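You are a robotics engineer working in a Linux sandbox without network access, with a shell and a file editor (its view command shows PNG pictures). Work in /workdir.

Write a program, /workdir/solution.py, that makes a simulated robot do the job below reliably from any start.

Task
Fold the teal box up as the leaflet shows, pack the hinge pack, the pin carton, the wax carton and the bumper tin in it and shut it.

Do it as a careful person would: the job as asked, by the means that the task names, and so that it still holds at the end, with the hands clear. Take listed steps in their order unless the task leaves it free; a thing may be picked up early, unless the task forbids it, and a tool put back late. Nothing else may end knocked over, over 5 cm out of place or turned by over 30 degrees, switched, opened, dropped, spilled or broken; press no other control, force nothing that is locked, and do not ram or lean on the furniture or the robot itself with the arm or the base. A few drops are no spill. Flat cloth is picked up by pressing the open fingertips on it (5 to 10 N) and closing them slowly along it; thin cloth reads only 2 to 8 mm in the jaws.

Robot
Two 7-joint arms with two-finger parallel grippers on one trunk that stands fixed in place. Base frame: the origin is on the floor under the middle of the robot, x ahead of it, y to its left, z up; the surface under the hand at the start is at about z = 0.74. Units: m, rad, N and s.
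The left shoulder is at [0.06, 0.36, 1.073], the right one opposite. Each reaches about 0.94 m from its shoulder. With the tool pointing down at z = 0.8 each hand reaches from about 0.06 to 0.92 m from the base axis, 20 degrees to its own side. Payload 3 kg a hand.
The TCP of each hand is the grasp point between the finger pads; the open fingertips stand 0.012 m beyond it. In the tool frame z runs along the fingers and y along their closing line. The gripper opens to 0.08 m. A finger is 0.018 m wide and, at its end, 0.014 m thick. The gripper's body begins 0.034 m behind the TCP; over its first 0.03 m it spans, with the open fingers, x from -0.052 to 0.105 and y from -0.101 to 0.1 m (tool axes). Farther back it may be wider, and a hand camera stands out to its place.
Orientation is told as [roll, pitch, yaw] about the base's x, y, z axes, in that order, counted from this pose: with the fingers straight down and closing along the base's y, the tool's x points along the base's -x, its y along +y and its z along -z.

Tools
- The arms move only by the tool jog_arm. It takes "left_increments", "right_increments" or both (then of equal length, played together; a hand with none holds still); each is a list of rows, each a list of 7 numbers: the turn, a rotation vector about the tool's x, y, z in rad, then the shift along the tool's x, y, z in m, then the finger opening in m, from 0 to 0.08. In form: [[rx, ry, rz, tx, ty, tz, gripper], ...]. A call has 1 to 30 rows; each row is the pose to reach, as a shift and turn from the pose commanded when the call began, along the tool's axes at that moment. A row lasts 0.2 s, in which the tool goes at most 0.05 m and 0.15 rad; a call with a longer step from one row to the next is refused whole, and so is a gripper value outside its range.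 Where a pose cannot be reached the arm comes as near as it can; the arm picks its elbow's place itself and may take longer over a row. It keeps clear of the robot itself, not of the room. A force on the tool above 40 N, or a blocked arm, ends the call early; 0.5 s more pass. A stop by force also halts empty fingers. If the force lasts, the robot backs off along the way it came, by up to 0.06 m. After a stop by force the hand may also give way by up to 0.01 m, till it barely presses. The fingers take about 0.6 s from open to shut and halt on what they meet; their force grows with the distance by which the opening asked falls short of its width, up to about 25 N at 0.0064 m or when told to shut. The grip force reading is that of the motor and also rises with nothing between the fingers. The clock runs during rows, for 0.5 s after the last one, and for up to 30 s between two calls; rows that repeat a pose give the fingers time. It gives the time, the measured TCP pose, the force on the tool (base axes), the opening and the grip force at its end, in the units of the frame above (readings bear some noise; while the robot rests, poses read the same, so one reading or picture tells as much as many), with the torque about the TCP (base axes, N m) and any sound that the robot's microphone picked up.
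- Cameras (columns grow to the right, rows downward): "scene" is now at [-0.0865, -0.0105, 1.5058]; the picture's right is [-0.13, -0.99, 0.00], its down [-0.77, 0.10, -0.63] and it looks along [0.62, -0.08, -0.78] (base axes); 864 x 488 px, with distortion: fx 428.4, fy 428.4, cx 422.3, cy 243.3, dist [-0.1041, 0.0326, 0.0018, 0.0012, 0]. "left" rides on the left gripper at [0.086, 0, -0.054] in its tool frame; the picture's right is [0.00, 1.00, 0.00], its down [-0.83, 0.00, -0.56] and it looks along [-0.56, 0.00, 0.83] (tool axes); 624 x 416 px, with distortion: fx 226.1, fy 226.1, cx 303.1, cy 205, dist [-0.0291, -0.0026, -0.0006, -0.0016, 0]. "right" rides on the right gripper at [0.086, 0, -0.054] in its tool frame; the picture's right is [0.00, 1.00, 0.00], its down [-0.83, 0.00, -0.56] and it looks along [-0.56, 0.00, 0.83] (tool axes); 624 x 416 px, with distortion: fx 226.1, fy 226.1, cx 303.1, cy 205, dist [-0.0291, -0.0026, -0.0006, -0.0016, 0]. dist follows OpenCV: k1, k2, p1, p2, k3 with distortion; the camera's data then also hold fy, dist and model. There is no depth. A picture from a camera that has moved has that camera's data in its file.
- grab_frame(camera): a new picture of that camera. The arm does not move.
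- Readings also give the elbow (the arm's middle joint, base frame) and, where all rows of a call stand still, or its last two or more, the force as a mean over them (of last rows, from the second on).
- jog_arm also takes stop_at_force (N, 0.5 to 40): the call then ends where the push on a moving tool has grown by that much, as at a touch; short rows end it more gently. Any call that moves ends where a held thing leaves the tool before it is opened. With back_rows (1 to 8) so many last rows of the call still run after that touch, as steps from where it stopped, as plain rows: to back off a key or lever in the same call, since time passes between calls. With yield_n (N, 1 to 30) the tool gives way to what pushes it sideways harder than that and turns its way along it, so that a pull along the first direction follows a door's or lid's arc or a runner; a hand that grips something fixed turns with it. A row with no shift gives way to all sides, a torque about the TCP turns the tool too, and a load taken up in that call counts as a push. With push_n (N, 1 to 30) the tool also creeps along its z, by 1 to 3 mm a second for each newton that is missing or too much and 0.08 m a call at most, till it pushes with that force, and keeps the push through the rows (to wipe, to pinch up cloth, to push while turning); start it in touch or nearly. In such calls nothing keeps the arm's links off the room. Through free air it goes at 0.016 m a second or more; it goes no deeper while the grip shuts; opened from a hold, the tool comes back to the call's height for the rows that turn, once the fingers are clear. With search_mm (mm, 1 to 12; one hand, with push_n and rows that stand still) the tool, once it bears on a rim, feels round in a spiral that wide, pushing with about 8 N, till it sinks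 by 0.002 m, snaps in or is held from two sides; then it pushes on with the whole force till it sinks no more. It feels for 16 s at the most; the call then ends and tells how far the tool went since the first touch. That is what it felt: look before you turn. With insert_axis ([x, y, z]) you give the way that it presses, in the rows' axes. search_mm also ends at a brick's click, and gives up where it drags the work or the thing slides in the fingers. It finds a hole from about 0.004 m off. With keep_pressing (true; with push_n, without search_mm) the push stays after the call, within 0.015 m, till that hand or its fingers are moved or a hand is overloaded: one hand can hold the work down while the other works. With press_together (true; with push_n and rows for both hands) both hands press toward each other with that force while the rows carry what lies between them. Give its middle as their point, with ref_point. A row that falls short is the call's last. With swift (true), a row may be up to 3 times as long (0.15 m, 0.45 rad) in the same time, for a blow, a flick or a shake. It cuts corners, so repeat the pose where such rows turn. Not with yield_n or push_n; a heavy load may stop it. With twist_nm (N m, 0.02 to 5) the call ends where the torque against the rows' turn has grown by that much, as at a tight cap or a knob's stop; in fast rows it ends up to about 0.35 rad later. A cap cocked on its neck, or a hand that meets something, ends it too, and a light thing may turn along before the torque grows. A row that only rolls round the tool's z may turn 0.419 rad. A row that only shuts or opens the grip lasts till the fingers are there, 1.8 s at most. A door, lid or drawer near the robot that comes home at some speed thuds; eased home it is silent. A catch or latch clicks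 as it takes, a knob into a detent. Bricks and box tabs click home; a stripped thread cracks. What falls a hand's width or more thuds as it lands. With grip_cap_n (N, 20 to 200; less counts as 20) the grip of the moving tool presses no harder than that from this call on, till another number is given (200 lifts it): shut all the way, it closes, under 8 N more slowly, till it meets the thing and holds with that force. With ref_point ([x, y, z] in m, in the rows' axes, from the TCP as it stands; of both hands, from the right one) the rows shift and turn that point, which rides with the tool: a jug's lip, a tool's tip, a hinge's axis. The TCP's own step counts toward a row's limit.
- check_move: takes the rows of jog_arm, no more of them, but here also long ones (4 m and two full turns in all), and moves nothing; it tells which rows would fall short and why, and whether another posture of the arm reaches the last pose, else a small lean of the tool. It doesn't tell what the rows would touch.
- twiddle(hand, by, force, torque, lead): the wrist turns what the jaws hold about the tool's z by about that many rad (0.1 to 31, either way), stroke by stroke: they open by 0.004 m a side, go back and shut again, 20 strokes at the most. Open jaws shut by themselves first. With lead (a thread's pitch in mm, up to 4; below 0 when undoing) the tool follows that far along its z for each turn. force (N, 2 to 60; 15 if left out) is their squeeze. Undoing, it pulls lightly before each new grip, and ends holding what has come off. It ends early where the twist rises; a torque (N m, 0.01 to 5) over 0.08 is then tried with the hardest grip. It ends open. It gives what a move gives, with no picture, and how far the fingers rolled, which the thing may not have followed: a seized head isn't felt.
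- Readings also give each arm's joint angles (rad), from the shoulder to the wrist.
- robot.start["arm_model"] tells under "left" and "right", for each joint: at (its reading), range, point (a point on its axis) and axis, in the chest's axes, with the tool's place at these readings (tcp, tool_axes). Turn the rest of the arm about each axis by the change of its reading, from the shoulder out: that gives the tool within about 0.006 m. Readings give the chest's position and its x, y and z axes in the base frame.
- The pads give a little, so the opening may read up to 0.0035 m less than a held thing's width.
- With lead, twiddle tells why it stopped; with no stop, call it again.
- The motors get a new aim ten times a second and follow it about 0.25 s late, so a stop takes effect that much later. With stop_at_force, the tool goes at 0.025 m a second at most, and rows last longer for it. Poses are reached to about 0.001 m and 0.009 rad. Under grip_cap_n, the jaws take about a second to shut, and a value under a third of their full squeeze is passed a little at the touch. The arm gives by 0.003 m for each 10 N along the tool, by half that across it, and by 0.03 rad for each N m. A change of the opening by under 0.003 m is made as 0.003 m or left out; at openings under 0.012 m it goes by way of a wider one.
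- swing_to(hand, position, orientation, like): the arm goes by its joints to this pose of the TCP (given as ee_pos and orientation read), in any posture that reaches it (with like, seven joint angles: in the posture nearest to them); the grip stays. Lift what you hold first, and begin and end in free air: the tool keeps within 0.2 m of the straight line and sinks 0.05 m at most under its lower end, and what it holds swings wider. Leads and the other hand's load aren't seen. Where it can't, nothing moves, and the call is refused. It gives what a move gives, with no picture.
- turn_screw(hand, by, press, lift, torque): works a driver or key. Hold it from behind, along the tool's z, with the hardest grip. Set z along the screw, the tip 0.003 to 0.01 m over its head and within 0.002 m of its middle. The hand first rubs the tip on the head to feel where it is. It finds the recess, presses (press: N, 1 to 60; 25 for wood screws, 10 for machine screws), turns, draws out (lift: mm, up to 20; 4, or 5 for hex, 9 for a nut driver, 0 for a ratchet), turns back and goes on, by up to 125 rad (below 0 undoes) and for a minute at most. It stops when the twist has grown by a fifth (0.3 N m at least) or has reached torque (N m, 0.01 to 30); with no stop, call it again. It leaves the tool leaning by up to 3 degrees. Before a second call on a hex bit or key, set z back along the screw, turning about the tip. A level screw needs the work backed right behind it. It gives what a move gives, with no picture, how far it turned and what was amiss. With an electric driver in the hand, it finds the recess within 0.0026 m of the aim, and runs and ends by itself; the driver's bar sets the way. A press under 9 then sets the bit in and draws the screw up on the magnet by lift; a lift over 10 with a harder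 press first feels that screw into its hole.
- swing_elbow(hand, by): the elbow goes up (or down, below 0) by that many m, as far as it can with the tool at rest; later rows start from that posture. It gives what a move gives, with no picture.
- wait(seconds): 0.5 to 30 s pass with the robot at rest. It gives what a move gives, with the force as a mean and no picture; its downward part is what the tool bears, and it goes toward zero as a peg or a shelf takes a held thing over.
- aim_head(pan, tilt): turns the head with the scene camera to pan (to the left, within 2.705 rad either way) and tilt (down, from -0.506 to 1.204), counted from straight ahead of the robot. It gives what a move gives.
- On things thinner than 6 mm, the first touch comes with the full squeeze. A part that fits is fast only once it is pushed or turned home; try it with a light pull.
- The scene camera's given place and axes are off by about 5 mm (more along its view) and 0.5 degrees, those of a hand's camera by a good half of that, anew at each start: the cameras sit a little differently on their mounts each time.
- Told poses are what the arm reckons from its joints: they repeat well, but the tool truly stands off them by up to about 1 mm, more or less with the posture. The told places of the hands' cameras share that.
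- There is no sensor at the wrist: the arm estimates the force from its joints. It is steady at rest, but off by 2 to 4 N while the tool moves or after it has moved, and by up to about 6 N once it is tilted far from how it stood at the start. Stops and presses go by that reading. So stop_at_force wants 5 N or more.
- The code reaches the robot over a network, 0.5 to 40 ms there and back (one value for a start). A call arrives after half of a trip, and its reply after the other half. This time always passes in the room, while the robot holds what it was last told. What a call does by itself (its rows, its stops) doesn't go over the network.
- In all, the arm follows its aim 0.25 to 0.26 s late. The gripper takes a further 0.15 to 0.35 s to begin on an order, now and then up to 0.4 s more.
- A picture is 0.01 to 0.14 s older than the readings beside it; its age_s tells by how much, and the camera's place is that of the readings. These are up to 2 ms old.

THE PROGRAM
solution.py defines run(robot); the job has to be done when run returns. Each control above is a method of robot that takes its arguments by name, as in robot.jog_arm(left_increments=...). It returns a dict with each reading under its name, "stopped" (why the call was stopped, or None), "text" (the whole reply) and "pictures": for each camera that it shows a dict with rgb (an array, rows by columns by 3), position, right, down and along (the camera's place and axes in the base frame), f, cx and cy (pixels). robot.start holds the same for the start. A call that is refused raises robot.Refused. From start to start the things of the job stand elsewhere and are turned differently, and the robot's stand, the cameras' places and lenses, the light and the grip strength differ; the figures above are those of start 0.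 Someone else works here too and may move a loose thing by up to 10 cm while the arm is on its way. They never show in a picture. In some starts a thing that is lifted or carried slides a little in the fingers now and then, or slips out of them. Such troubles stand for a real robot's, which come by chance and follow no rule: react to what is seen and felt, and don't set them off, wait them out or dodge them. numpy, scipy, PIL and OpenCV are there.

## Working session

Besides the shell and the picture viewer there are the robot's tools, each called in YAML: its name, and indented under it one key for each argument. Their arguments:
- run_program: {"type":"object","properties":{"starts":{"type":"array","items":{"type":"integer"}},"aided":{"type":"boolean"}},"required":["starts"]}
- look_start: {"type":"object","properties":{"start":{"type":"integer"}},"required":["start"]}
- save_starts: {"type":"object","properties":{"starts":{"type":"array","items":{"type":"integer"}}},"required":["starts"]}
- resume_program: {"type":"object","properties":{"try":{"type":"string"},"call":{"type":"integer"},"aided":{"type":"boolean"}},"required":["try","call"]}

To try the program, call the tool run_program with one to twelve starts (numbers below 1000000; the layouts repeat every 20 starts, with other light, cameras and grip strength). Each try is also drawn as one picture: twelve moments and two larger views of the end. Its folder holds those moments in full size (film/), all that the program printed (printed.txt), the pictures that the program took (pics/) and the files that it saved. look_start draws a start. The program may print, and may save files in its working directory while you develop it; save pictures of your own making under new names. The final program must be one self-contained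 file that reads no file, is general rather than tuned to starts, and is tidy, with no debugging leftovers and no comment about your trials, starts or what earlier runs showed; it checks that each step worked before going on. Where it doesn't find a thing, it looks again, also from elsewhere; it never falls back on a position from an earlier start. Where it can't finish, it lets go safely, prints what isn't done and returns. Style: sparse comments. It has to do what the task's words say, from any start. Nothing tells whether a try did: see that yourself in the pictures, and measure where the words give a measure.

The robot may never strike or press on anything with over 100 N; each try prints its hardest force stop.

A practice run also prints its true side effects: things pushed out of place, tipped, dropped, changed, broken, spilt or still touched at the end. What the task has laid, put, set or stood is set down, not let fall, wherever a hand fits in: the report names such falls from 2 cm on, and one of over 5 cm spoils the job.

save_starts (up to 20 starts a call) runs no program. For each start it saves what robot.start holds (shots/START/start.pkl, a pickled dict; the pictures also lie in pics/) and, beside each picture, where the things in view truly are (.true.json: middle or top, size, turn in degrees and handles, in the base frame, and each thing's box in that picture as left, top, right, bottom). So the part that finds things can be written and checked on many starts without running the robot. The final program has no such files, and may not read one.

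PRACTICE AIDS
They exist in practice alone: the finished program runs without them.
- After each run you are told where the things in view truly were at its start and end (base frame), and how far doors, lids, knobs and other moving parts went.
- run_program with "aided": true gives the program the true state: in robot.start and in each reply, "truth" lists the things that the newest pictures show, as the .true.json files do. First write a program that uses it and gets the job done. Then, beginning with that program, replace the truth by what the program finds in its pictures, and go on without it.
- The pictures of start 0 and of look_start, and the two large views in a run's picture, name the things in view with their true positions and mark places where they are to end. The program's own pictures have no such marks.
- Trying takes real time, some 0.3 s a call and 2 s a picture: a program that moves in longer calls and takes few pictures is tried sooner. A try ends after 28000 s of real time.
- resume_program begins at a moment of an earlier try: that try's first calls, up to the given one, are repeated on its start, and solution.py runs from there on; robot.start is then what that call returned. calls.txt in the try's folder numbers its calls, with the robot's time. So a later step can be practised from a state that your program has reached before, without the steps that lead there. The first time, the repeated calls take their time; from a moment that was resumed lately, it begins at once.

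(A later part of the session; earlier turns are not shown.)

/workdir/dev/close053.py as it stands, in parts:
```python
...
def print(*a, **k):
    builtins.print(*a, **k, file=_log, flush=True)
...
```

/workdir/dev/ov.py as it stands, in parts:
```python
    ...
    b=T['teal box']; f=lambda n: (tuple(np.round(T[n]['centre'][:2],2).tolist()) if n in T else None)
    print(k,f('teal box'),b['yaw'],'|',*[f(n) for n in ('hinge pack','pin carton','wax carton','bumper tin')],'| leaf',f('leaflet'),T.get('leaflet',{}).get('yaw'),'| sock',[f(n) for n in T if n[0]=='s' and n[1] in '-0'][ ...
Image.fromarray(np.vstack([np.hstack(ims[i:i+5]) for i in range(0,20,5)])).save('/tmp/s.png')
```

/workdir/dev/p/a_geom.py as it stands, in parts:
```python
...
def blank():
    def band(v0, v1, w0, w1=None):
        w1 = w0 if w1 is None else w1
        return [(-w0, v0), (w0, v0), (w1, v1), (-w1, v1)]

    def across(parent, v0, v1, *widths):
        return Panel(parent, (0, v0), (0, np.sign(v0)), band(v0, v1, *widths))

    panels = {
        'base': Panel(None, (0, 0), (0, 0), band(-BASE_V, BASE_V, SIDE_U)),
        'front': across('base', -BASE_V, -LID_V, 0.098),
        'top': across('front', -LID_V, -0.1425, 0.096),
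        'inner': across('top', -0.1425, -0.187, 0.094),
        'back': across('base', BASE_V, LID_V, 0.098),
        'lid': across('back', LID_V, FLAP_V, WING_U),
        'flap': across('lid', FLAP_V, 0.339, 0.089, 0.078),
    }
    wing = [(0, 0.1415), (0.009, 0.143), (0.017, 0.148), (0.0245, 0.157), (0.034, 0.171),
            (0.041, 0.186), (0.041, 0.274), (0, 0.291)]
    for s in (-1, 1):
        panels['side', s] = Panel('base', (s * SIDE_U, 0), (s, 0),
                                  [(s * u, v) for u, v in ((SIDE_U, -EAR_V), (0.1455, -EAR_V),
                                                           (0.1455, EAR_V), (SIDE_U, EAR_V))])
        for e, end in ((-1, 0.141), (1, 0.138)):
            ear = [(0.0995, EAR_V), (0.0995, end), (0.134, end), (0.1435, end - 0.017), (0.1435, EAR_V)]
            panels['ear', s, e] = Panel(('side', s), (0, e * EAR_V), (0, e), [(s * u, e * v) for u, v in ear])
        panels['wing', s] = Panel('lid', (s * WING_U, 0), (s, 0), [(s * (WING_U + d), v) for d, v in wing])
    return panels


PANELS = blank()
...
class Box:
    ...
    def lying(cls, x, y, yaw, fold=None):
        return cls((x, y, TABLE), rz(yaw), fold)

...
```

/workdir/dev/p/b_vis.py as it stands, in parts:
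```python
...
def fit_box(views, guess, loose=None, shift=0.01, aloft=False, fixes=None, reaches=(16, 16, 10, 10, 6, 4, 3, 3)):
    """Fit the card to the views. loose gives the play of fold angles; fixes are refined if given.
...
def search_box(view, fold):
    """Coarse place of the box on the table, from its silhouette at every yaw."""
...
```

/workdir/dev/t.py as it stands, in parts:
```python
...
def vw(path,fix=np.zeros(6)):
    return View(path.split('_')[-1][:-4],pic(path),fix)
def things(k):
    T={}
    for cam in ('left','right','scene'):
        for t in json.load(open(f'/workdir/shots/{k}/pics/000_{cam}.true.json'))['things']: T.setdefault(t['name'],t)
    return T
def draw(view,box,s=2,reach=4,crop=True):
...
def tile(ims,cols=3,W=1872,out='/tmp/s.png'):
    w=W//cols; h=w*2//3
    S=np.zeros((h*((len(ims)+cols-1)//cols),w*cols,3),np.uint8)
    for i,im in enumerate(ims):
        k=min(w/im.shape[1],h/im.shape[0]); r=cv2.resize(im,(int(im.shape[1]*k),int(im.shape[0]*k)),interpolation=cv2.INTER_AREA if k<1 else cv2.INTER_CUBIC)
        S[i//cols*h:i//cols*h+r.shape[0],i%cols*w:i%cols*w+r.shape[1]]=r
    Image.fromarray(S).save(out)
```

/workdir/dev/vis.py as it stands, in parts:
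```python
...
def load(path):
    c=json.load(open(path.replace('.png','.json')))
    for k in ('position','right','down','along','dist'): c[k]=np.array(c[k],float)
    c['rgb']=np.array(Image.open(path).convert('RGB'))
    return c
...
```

View /tmp/s.png

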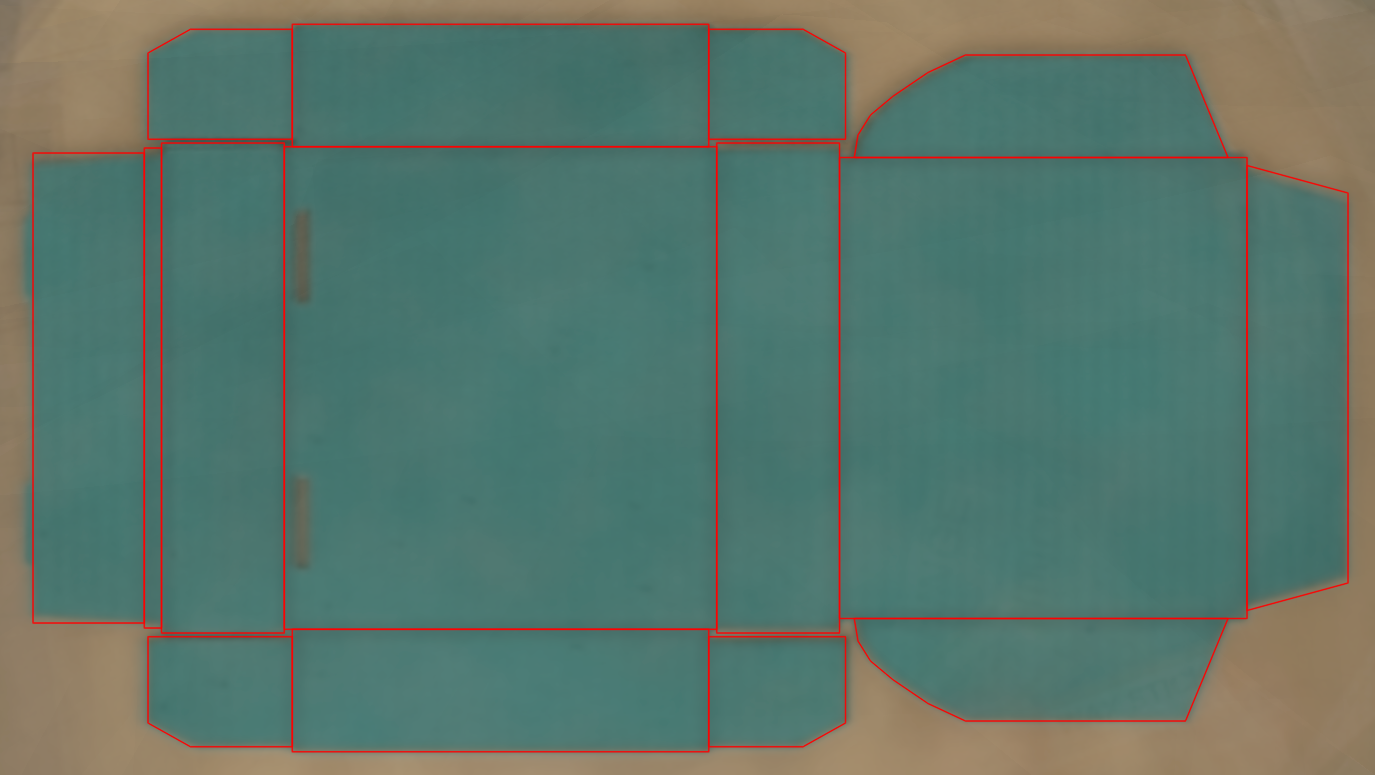

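```bash
cd /workdir; python - <<'E'
s=open('dev/p/a_geom.py').read()
s=s.replace("-0.1425, 0.096)","-0.1425, 0.0935)").replace("-0.187, 0.094)","-0.1875, 0.0935, 0.091)").replace("0.339, 0.089, 0.078)","0.339, 0.0875, 0.0755)")
s=s.replace("""[(0, 0.1415), (0.009, 0.143), (0.017, 0.148), (0.0245, 0.157), (0.034, 0.171),
            (0.041, 0.186), (0.041, 0.274), (0, 0.291)]""","""[(0, 0.1425), (0.008, 0.1445), (0.016, 0.1495), (0.024, 0.1575), (0.033, 0.171),
            (0.041, 0.187), (0.041, 0.275), (0, 0.292)]""")
s=s.replace("((-1, 0.141), (1, 0.138))","((-1, 0.1414), (1, 0.1392))").replace("(0.134, end), (0.1435, end - 0.017)","(0.1335, end), (0.1435, end - 0.018)")
s=s.replace("""    return panels

""","""    inner = panels['inner']
    plain = (inner.points[:, 1] > -0.187) | (abs(abs(inner.points[:, 0]) - 0.054) > 0.02)
    inner.points, inner.outward = inner.points[plain], inner.outward[plain]
    return panels

""")
open('dev/p/a_geom.py','w').write(s)
E
grep -h truth runs/021*/log.txt | cut -c1-330; grep -v '^\(rolled\|clamp\|folded\|crease\|pin\|swing\)' runs/051*/log.txt | cut -c1-200 | head -50; ls runs/019*/pics/*.png | xargs -n1 basename | tr '\n' ' '; grep -h truth runs/019*/log.txt | cut -c1-150
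```

```text
   truth [([0.472, -0.204, 0.742], 0.0, 0)] {'right side': 79.7, 'right back ear': -0.6, 'left back ear': -1.2, 'right front ear': -1.0, 'left side': 80.7}
   truth [([0.472, -0.204, 0.742], 0.0, 0)] {'right front ear': -1.0, 'left back ear': -1.2, 'right back ear': -0.6}
   truth [([0.473, -0.204, 0.742], 0.0, 0)] {'left front ear': 135.4, 'left side': 89.8, 'left back ear': -1.2, 'right back ear': -0.6}
   truth [([0.473, -0.204, 0.742], 0.0, 0)] {'right front ear': 135.3, 'right side': 90.5, 'right back ear': -0.6, 'left back ear': -1.2}
   truth [([0.473, -0.204, 0.742], 0.0, 0)] {'right front ear': 79.9, 'right side': 79.9, 'left front ear': 79.9}
   truth [([0.473, -0.204, 0.742], 0.0, 0)] {'left back ear': 134.7, 'left side': 89.5, 'left front ear': 79.9, 'right side': 79.9, 'right back ear': -0.6}
   truth [([0.475, -0.204, 0.742], 0.0, 1)] {'right back ear': 134.6, 'right side': 90.3, 'right front ear': 79.9, 'left back ear': 79.6, 'left side': 81.0}
   truth [([0.475, -0.204, 0.742], 0.0, 0)] {'right front ear': 79.9, 'left front ear': 79.9, 'right side': 80.1, 'left side': 81.0}
grip t=309.9 | r p=[ 31.  -83.3  17.9] e=[ 1.  -0.3  1.9] r=0.4 F=[0.3, -1.8, 6.3] g=0.0094/36.9 
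       [0.501, -0.204, 0.939] 0.0 41 {'left lid wing': 0.1, 'lid flap': 0.1, 'lid': -0.7, 'back wall': -1.7}
       [0.5, -0.204, 0.937] 0.0 40 {'left lid wing': 0.0, 'lid flap': 0.1, 'lid': 4.5, 'back wall': -3.4}
       [0.517, -0.205, 0.996] 0.0 2 {'left lid wing': 119.0, 'lid flap': 0.1, 'lid': 3.8, 'back wall': -1.6}
   truth [([0.517, -0.205, 0.996], 0.0, 2)] {'left lid wing': 119.0, 'front wall': 89.5, 'inner wall': 94.4, 'wall top': 86.1, 'lid': 3.8, 'right side': 89.0, 'left back ear': 79.1, 'back wall': -1.6,
       [0.517, -0.204, 0.998] 0.0 2 {'left lid wing': 65.9, 'lid flap': 0.1, 'lid': -1.2, 'back wall': -2.6}
       [0.436, -0.203, 0.919] 0.0 54 {'right lid wing': 0.2, 'lid': -1.4, 'back wall': -2.7}
       [0.437, -0.204, 0.918] 0.0 55 {'right lid wing': -0.5, 'lid flap': 0.1, 'lid': 3.1, 'back wall': -2.0}
       [0.403, -0.204, 0.981] 0.0 10 {'right lid wing': 119.0, 'lid flap': 0.1, 'lid': 3.5, 'back wall': -2.4}
   truth [([0.403, -0.204, 0.981], 0.0, 10)] {'right lid wing': 119.0, 'front wall': 89.5, 'inner wall': 93.9, 'wall top': 86.7, 'lid': 3.5, 'right side': 89.0, 'right back ear': 79.1, 'back wall': -2
       [0.404, -0.204, 0.982] 0.0 10 {'right lid wing': 66.3, 'lid flap': 0.1, 'lid': -1.2, 'back wall': -2.6}
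       [0.475, -0.201, 0.887] 0.0 39 {'right lid wing': 66.2, 'lid flap': 0.1, 'lid': -3.0, 'back wall': -3.8}
       [0.475, -0.201, 0.887] 0.0 39 {'left lid wing': 65.7, 'right lid wing': 66.2, 'lid flap': 2.5, 'lid': -0.5, 'back wall': -1.2}
       [0.475, -0.263, 1.082] 0.0 2 {'left lid wing': 65.7, 'right lid wing': 66.2, 'lid flap': 98.2, 'lid': 1.1, 'back wall': -2.3}
   truth [([0.475, -0.263, 1.082], 0.0, 2)] {'lid flap': 98.2, 'front wall': 89.5, 'inner wall': 94.0, 'wall top': 86.6, 'lid': 1.1, 'right side': 89.0, 'right lid wing': 66.2, 'left lid wing': 65.7, 
       [0.476, -0.262, 1.082] 0.0 1 {'lid flap': 51.4, 'lid': -0.5}
set t=385.4 | r p=[ 29.7 -84.   18.9] e=[-0.3 -1.   0.9] r=0.2 F=[0.5, -1.0, 1.7] g=0.0094/37.2 
       [0.476, -0.204, 0.742] 0.0 0 {'left lid wing': 65.7, 'lid flap': 51.3, 'lid': 0.0, 'back wall': 0.1}
       [0.476, -0.205, 0.742] 0.0 0 {'left lid wing': 78.4, 'lid flap': 51.3, 'lid': 0.0, 'back wall': 0.2}
       [0.476, -0.205, 0.742] 0.0 0 {'left lid wing': 102.2, 'lid flap': 51.3, 'lid': 0.0, 'back wall': 0.2}
       [0.477, -0.204, 0.742] 0.0 0 {'left lid wing': 125.9, 'lid flap': 51.3, 'lid': 0.0, 'back wall': 0.2}
       [0.478, -0.204, 0.742] -1.0 0 {'left lid wing': 146.8, 'lid flap': 51.3, 'lid': 0.0, 'back wall': 0.2}
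       [0.479, -0.205, 0.742] -2.0 0 {'left lid wing': 87.1, 'lid flap': 51.3, 'lid': 0.0, 'back wall': 0.2}
       [0.476, -0.204, 0.742] 0.0 0 {'left lid wing': 87.1, 'lid flap': 51.3, 'lid': 0.0}
       [0.476, -0.205, 0.742] 0.0 0 {'right lid wing': 66.1, 'lid flap': 51.3, 'lid': 0.0, 'back wall': 0.2}
       [0.476, -0.205, 0.742] 0.0 0 {'right lid wing': 83.6, 'lid flap': 51.3, 'lid': 0.0, 'back wall': 0.2}
       [0.476, -0.205, 0.742] 0.0 0 {'right lid wing': 106.4, 'lid flap': 51.3, 'lid': 0.0, 'back wall': 0.2}
       [0.475, -0.205, 0.742] 0.0 0 {'left lid wing': 87.1, 'right lid wing': 133.3, 'lid flap': 51.3, 'lid': 0.0, 'back wall': 0.2}
       [0.474, -0.205, 0.742] 1.0 0 {'left lid wing': 87.1, 'right lid wing': 151.1, 'lid flap': 51.3, 'lid': 0.0, 'back wall': 0.2}
       [0.473, -0.205, 0.742] 1.0 0 {'right lid wing': 90.1, 'lid flap': 51.2, 'lid': 0.0, 'back wall': 0.2}
       [0.476, -0.204, 0.742] 0.0 0 {'right lid wing': 90.1, 'lid flap': 51.2, 'lid': 0.0}
tipped t=443.1 | r p=[ 29.8 112.6 173. ] e=[-0.2  0.8  2.1] r=0.4 F=[-1.1, 2.2, 3.1] g=0.01/36.7 
       [0.476, -0.109, 0.828] 0.0 90 {'right lid wing': 90.1, 'back wall': 90.2}
       [0.477, -0.204, 0.742] 0.0 0 {'right lid wing': 90.0, 'back wall': 36.4}
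   truth [([0.477, -0.204, 0.741], 0.0, 0)] {'wall top': 81.0, 'inner wall': 98.1, 'front wall': 89.5, 'right front ear': 89.6, 'right side': 88.9, 'left side': 88.9, 'right back ear': 84.3, 'left bac
above t=466.4 | r p=[285.3 127.2  50.6] e=[ 0.3 -0.8  0.6] r=0.2 F=[-0.4, -1.5, -0.2] g=0.0709/0.1 
grip t=471.8 | r p=[285.  127.3  19.7] e=[ 0.  -0.7 -0.3] r=0.2 F=[-0.5, -1.1, 0.9] g=0.0452/18.5 
lifted t=472.6 | r p=[284.5 127.8  49.6] e=[-0.5 -0.2 -0.4] r=0.1 F=[0.0, -0.6, -0.3] g=0.0452/17.5 
set t=477.9 | r p=[30.1 37.6 23.2] e=[ 0.1 -0.4 -0.3] r=0.3 F=[0.7, -0.9, 0.0] g=0.0452/18.1 
   truth [([0.477, -0.204, 0.741], 0.0, 0)] {'right lid wing': 90.0, 'lid': 8.2, 'right back ear': 84.3, 'lid flap': 51.2, 'right side': 88.9, 'wall top': 81.0, 'left lid wing': 87.0, 'back wall': 36.
above t=486.7 | r p=[176.2 135.6  49.7] e=[ 0.2  0.6 -0.3] r=0.2 F=[0.4, -1.0, 1.0] g=0.0692/0.0 
grip t=492.0 | r p=[176.4 135.5  19.4] e=[ 0.4  0.5 -0.6] r=0.2 F=[0.3, -0.9, 1.7] g=0.0423/17.2 
lifted t=492.8 | r p=[175.7 135.2  49.2] e=[-0.3  0.2 -0.8] r=0.3 F=[-0.4, -0.2, -0.1] g=0.0423/17.5 
set t=497.8 | r p=[-33.8  48.4  23.5] e=[0.2 0.4 0. ] r=0.1 F=[0.9, -0.8, 1.0] g=0.0423/17.4 
   truth [([0.477, -0.206, 0.741], 1.0, 0)] {'left back ear': 79.6, 'left side': 88.9, 'wall top': 81.0, 'right back ear': 79.5, 'back wall': 8.0, 'inner wall': 98.1, 'right side': 88.9, 'front wall':
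above t=511.3 | l p=[193.2 364.3  50.5] e=[0.2 0.3 0.5] r=0.2 F=[0.2, 0.7, -0.1] g=0.0631/0.1 
grip t=516.4 | l p=[192.8 364.   20.5] e=[-0.2  0.   0.5] r=0.1 F=[-0.9, 1.1, -1.5] g=0.0371/17.6 
lifted t=517.1 | l p=[192.  364.4  49.7] e=[-1.   0.4 -0.3] r=0.2 F=[-0.7, 0.1, -0.9] g=0.0371/17.3 
set t=523.4 | l p=[ 36.1 -39.3  23.6] e=[0.1 0.7 0.1] r=0.1 F=[0.9, 0.8, -0.7] g=0.0371/17.4 
   truth [([0.477, -0.206, 0.741], 1.0, 0)] {'wall top': 81.0, 'inner wall': 98.1, 'front wall': 89.5, 'right side': 88.9, 'right back ear': 79.5, 'left side': 88.9, 'left back ear': 79.6, 'back wall'
000_left.png 000_right.png 000_scene.png 009_scene.png 015_scene.png 022_left.png 026_scene.png 030_scene.png 034_scene.png 038_left.png 041_scene.png 045_scene.png 049_scene.png 055_scene.png 060_scene.png 067_scene.png 069_scene.png 076_scene.png 078_scene.png 084_scene.png 091_scene.png 097_scene.png 102_scene.png 108_scene.png 114_scene.png    truth [([0.467, -0.195, 0.742], 0.0, 0)] {}
   truth [([0.471, -0.203, 0.742], 0.0, 0)] {}
   truth [([0.468, -0.165, 0.905], -1.0, 56)] {'inner wall': -7.8, 'wall top': -7.6, 'front wall': -6.2, 'back wall': -1.5}
   truth [([0.478, -0.164, 0.912], -1.0, 55)] {'inner wall': -8.9, 'wall top': -7.3, 'left side': 4.4, 'front wall': 4.1, 'back wall': -1.4}
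   truth [([0.516, -0.164, 0.975], 0.0, 10)] {'inner wall': -8.2, 'wall top': -6.6, 'left side': 119.8, 'front wall': 2.4, 'left front ear': -2.7, 'ba
   truth [([0.51, -0.17, 0.941], 0.0, 23)] {'inner wall': -11.4, 'wall top': -11.1, 'front wall': -8.7, 'left side': 70.3, 'back wall': -2.4}
   truth [([0.445, -0.165, 0.904], -1.0, 56)] {'inner wall': -8.0, 'wall top': -7.8, 'front wall': -6.3, 'left side': 69.6, 'back wall': -2.4}
   truth [([0.433, -0.163, 0.913], -1.0, 54)] {'inner wall': -7.8, 'wall top': -6.3, 'right side': 4.4, 'front wall': 2.1, 'left front ear': -0.6, 'ba
   truth [([0.395, -0.164, 0.976], 0.0, 10)] {'inner wall': -7.9, 'wall top': -6.7, 'right side': 119.9, 'front wall': 2.0, 'right front ear': -1.9, '
   truth [([0.402, -0.17, 0.942], 0.0, 23)] {'inner wall': -11.4, 'wall top': -11.1, 'front wall': -8.7, 'right side': 70.3, 'right front ear': -1.1, 
   truth [([0.471, -0.203, 0.742], 0.0, 0)] {'right front ear': -1.1, 'right side': 70.1, 'left side': 69.6}
   truth [([0.471, -0.203, 0.742], 0.0, 0)] {'right front ear': -1.1}
   truth [([0.473, -0.204, 0.741], 0.0, 0)] {'left side': 136.3, 'left back ear': -2.7, 'left front ear': -2.6}
   truth [([0.473, -0.204, 0.742], 0.0, 0)] {'left side': 80.7, 'left back ear': -1.2, 'left front ear': -1.2, 'right side': 70.1}
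   truth [([0.472, -0.204, 0.741], 0.0, 0)] {'right side': 134.7, 'right back ear': -0.6, 'left back ear': -1.2, 'right front ear': -1.0}
   truth [([0.472, -0.204, 0.742], 0.0, 0)] {'right side': 79.7, 'right back ear': -0.6, 'left back ear': -1.2, 'right front ear': -1.0, 'left side': 
   truth [([0.499, -0.178, 0.742], 5.0, 0)] {'left front ear': 43.0, 'left back ear': -1.0, 'wall top': 0.8, 'left side': 87.6, 'inner wall': 1.3, 'ri
   truth [([0.508, -0.16, 0.742], 5.0, 0)] {'wall top': 0.8, 'inner wall': 1.3, 'right front ear': -1.0, 'left back ear': -1.0, 'left front ear': 32.6
   truth [([0.508, -0.16, 0.742], 5.0, 0)] {'inner wall': 1.3, 'wall top': 0.8, 'right front ear': -1.0, 'left front ear': 32.6}
   truth [([0.574, -0.181, 0.742], 5.0, 0)] {'left back ear': 1.4, 'left side': 81.2, 'left front ear': 32.5}
   truth [([0.575, -0.18, 0.742], 5.0, 0)] {'left back ear': 1.5, 'left side': 80.8, 'right side': 79.2}
   truth [([0.575, -0.18, 0.742], 5.0, 0)] {'inner wall': 1.2, 'wall top': 0.8, 'left front ear': 32.5, 'right front ear': -1.0, 'left side': 80.8, 'r
```

```bash
cd /workdir; cat > /tmp/t3.py <<'E'
exec(open('/workdir/dev/t.py').read())
V=[vw(f'shots/19/pics/000_{c}.png') for c in ('scene','left','right')]
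fx={c:np.zeros(6) for c in ('scene','left','right')}
b=fit_box(V,fit_box(V[:1],search_box(V[0],{})),fixes=fx); print(b.origin,b.yaw,fx)
def P(r,n):
    f=glob.glob(f'runs/{r}*/pics/{n}*.png')[0]; return vw(f,fx[f.split('_')[-1][:-4]])
def rep(tag,b,loose): print(tag,np.round(b.origin*1000,1),round(b.yaw,1),'found',round(b.found,2),{k:(round(b.fold[k],1),round(b.doubt[k],1)) for k in loose})
S=lambda n,a:{(n,-1):a,(n,1):a}
E=lambda e,a:{('ear',-1,e):a,('ear',1,e):a}
ims=[]
def go(r,n,fold,loose,xy=(0.48,-0.2),yaw=2,show=True):
    V=[P(r,k) for k in n]; b=fit_box(V,Box.lying(*xy,yaw,fold),loose); rep(f'{r}:{n}',b,loose)
    if show: ims.append(draw(V[0],b,3))
go('019',['015'],{},{},show=False)
go('019',['055'],S('side',62),S('side',10))
go('021',['081'],S('side',75),S('side',10))
go('021',['133'],S('side',75)|E(-1,88)|E(1,88),S('side',10)|E(-1,10)|E(1,10))
tray=S('side',89)|E(-1,89)|E(1,82)|{'front':89.5,'top':85,'inner':95}
go('051',['213'],tray,{})
go('051',['279'],tray|S('wing',80)|{'flap':45},S('wing',15)|{'flap':15})
go('051',['296'],tray|S('wing',80)|{'flap':45},S('wing',15)|{'flap':15})
go('051',['306'],tray|S('wing',88)|{'flap':45,'back':30,'lid':8},S('wing',3)|{'flap':15,'back':15,'lid':10})
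go('051',['318'],tray|S('wing',88)|{'flap':45,'back':30,'lid':8},S('wing',3)|{'flap':15,'back':15,'lid':10})
f=sorted(glob.glob('runs/053*/pics/*scene.png'))[-1].split('/')[-1][:3]
go('053',[f],tray|S('wing',88)|{'flap':87,'back':88,'lid':86},{'back':3,'lid':10})
tile(ims)
E
python /tmp/t3.py
```

```text
[ 0.4632 -0.1287  0.74  ] 2.1051499257360584 {'scene': array([-0.0004,  0.0024,  0.0038,  0.0017, -0.0036, -0.0091]), 'left': array([-0.0023,  0.0005,  0.0028, -0.0016, -0.0006,  0.0001]), 'right': array([ 0.002 , -0.0012, -0.0015,  0.0017,  0.0018,  0.0015])}
019:['015'] [ 471.2 -204.2  740. ] -0.5 found 0.99 {}
019:['055'] [ 471.6 -203.9  740. ] -0.4 found 0.98 {('side', -1): (np.float64(59.5), np.float64(1.8)), ('side', 1): (np.float64(69.7), np.float64(1.5))}
021:['081'] [ 472.8 -205.3  740. ] -0.5 found 0.83 {('side', -1): (np.float64(80.0), np.float64(0.8)), ('side', 1): (np.float64(79.6), np.float64(1.1))}
021:['133'] [ 475.9 -205.2  740. ] -0.0 found 0.9 {('side', -1): (np.float64(80.8), np.float64(0.9)), ('side', 1): (np.float64(80.0), np.float64(1.3)), ('ear', -1, -1): (np.float64(83.6), np.float64(2.5)), ('ear', 1, -1): (np.float64(82.0), np.float64(2.2)), ('ear', -1, 1): (np.float64(80.0), np.float64(1.9)), ('ear', 1, 1): (np.float64(88.0), np.float64(10.0))}
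051:['213'] [ 476.1 -205.1  740. ] 0.0 found 0.71 {}
051:['279'] [ 474.6 -205.1  740. ] -0.6 found 0.39 {('wing', -1): (np.float64(86.5), np.float64(0.6)), ('wing', 1): (np.float64(80.3), np.float64(13.4)), 'flap': (np.float64(45.3), np.float64(14.7))}
051:['296'] [ 474.8 -204.4  740. ] -0.2 found 0.51 {('wing', -1): (np.float64(87.9), np.float64(2.8)), ('wing', 1): (np.float64(90.1), np.float64(0.6)), 'flap': (np.float64(43.7), np.float64(13.3))}
051:['306'] [ 478.1 -205.7  740. ] -0.3 found 0.84 {('wing', -1): (np.float64(87.8), np.float64(1.5)), ('wing', 1): (np.float64(88.0), np.float64(2.0)), 'flap': (np.float64(50.9), np.float64(1.3)), 'back': (np.float64(33.7), np.float64(1.6)), 'lid': (np.float64(11.3), np.float64(2.0))}
051:['318'] [ 476.  -206.3  740. ] -0.3 found 0.71 {('wing', -1): (np.float64(86.7), np.float64(1.1)), ('wing', 1): (np.float64(89.9), np.float64(1.1)), 'flap': (np.float64(46.0), np.float64(2.7)), 'back': (np.float64(32.1), np.float64(2.3)), 'lid': (np.float64(12.5), np.float64(3.2))}
053:['438'] [ 475.9 -209.1  740. ] 0.5 found 0.86 {'back': (np.float64(96.5), np.float64(1.1)), 'lid': (np.float64(80.3), np.float64(0.9))}
```

View /tmp/s.png

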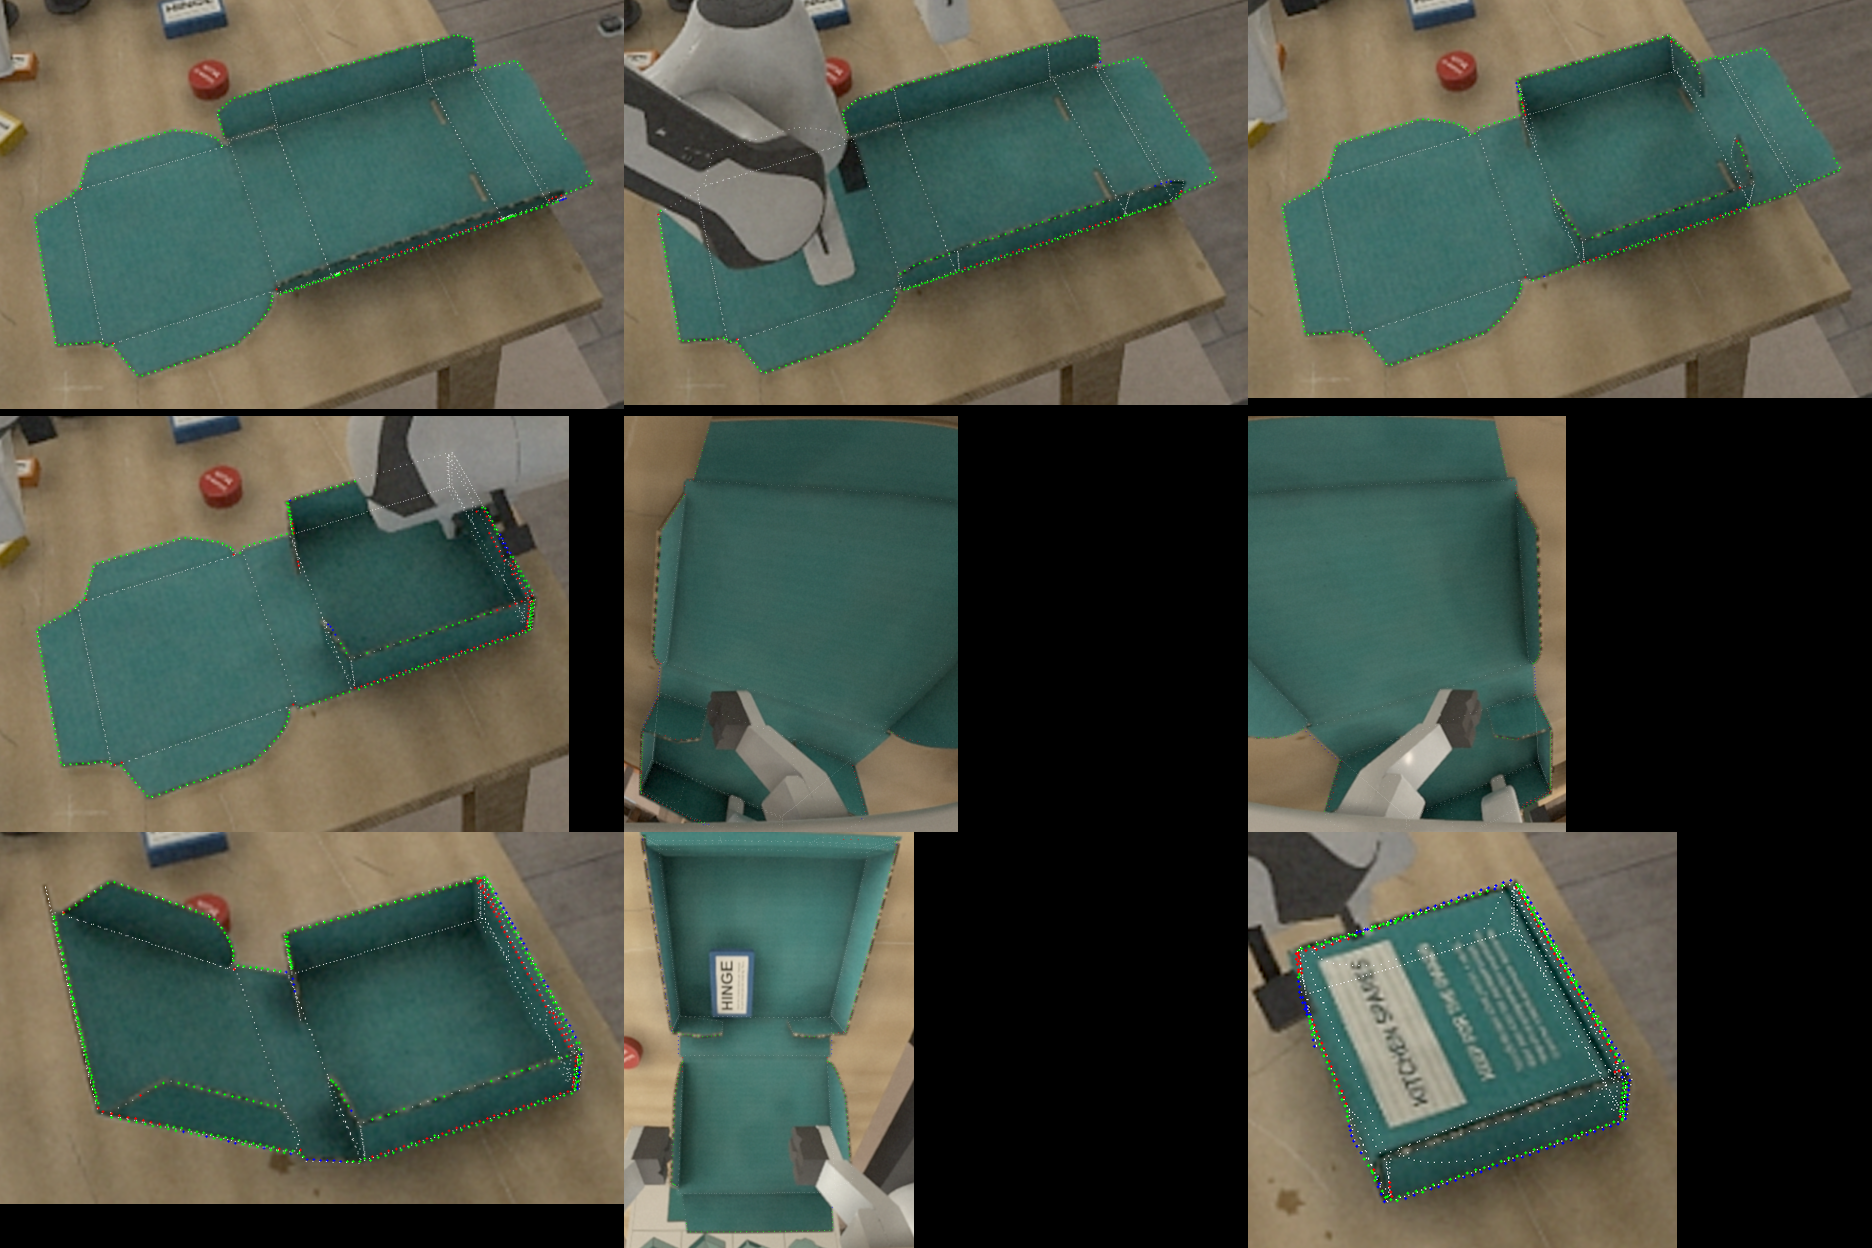

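```bash
cd /workdir; cat > /tmp/t4.py <<'E'
exec(open('/workdir/dev/t.py').read())
N=('hinge pack','pin carton','wax carton','bumper tin')
plot=np.zeros((900,900,3),np.uint8); ims=[]
cols=[(80,120,255),(255,255,0),(255,128,0),(255,0,0)]
for k in range(40):
    for cam in ('scene','left','right'):
        v=vw(f'shots/{k}/pics/000_{cam}.png')
        for t in json.load(open(f'shots/{k}/pics/000_{cam}.true.json'))['things']:
            if t['name'] in N:
                l,u,r,b=t['box']; i=N.index(t['name'])
                a=v.green[u:b,l:r].ravel(); c=v.blue[u:b,l:r].ravel()
                x=np.clip((a+2)*250,0,899).astype(int); y=np.clip((1.2-c)*250,0,899).astype(int)
                plot[y,x]=cols[i]
                if k%4==1 and cam!='left' and len(ims)<72:
                    cx,cy=(l+r)//2,(u+b)//2
                    if cx>32 and cy>32: ims.append(cv2.resize(cv2.getRectSubPix(v.picture['rgb'],(64,64),(cx,cy)),(112,112),interpolation=cv2.INTER_CUBIC))
for g in np.arange(-2,1.6,0.5):
    cv2.line(plot,(int((g+2)*250),0),(int((g+2)*250),899),(70,70,70)); cv2.putText(plot,f'{g}',(int((g+2)*250),15),0,0.5,(255,255,255))
    cv2.line(plot,(0,int((1.2-g)*250)),(899,int((1.2-g)*250)),(70,70,70)); cv2.putText(plot,f'{g}',(0,int((1.2-g)*250)),0,0.5,(255,255,255))
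S=np.zeros((900,900,3),np.uint8)
for i,im in enumerate(ims[:64]): S[i//8*112:i//8*112+112,i%8*112:i%8*112+112]=im
Image.fromarray(np.hstack([plot,S])).save('/tmp/s.png')
E
python /tmp/t4.py
```

```text
Traceback (most recent call last):
  File "/tmp/t4.py", line 10, in <module>
    l,u,r,b=t['box']; i=N.index(t['name'])
            ~^^^^^^^
KeyError: 'box'
```

View /tmp/s.png

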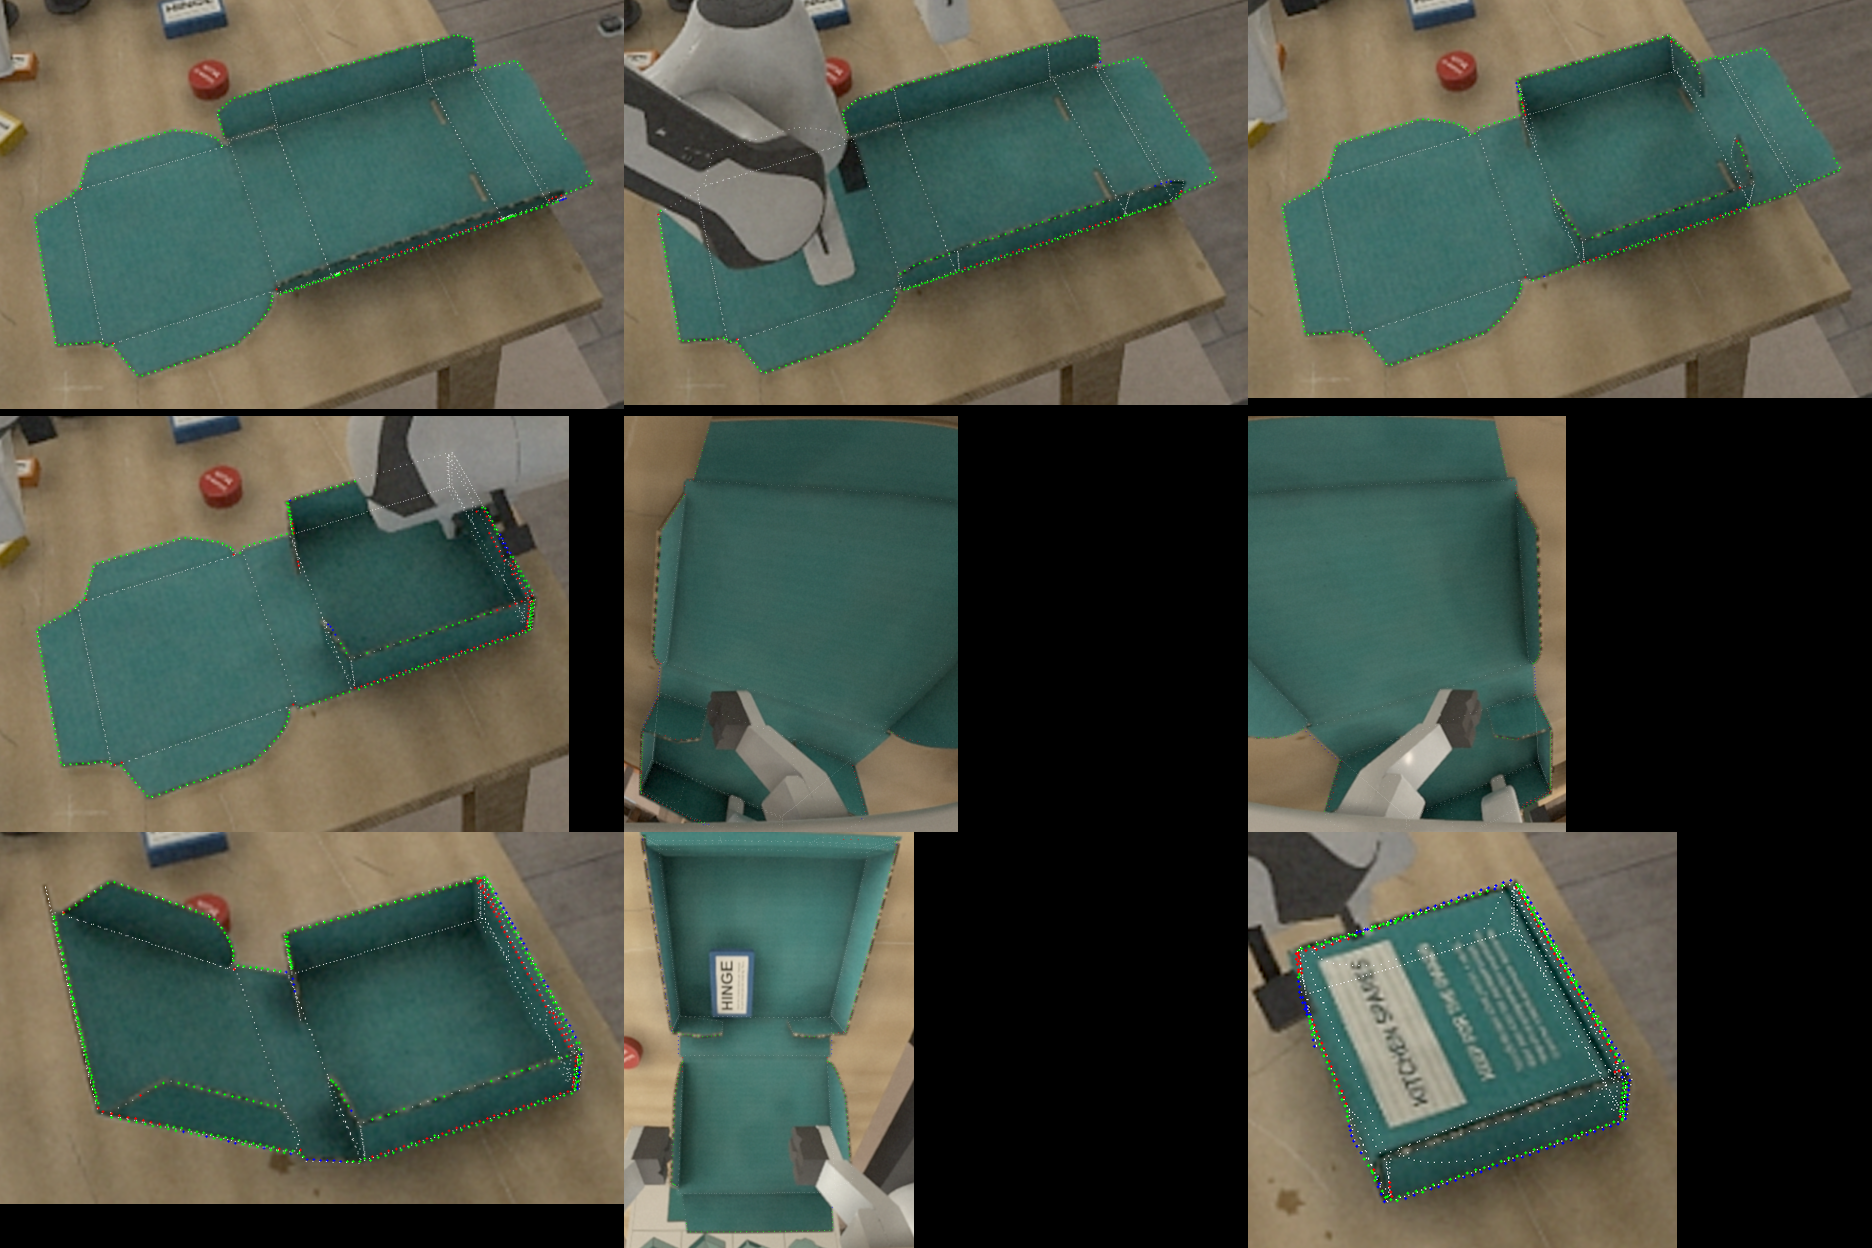

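```bash
cd /workdir; sed -i "s/if t\['name'\] in N:/if t['name'] in N and 'box' in t:/" /tmp/t4.py; python /tmp/t4.py && echo ok
```

```text
ok
```

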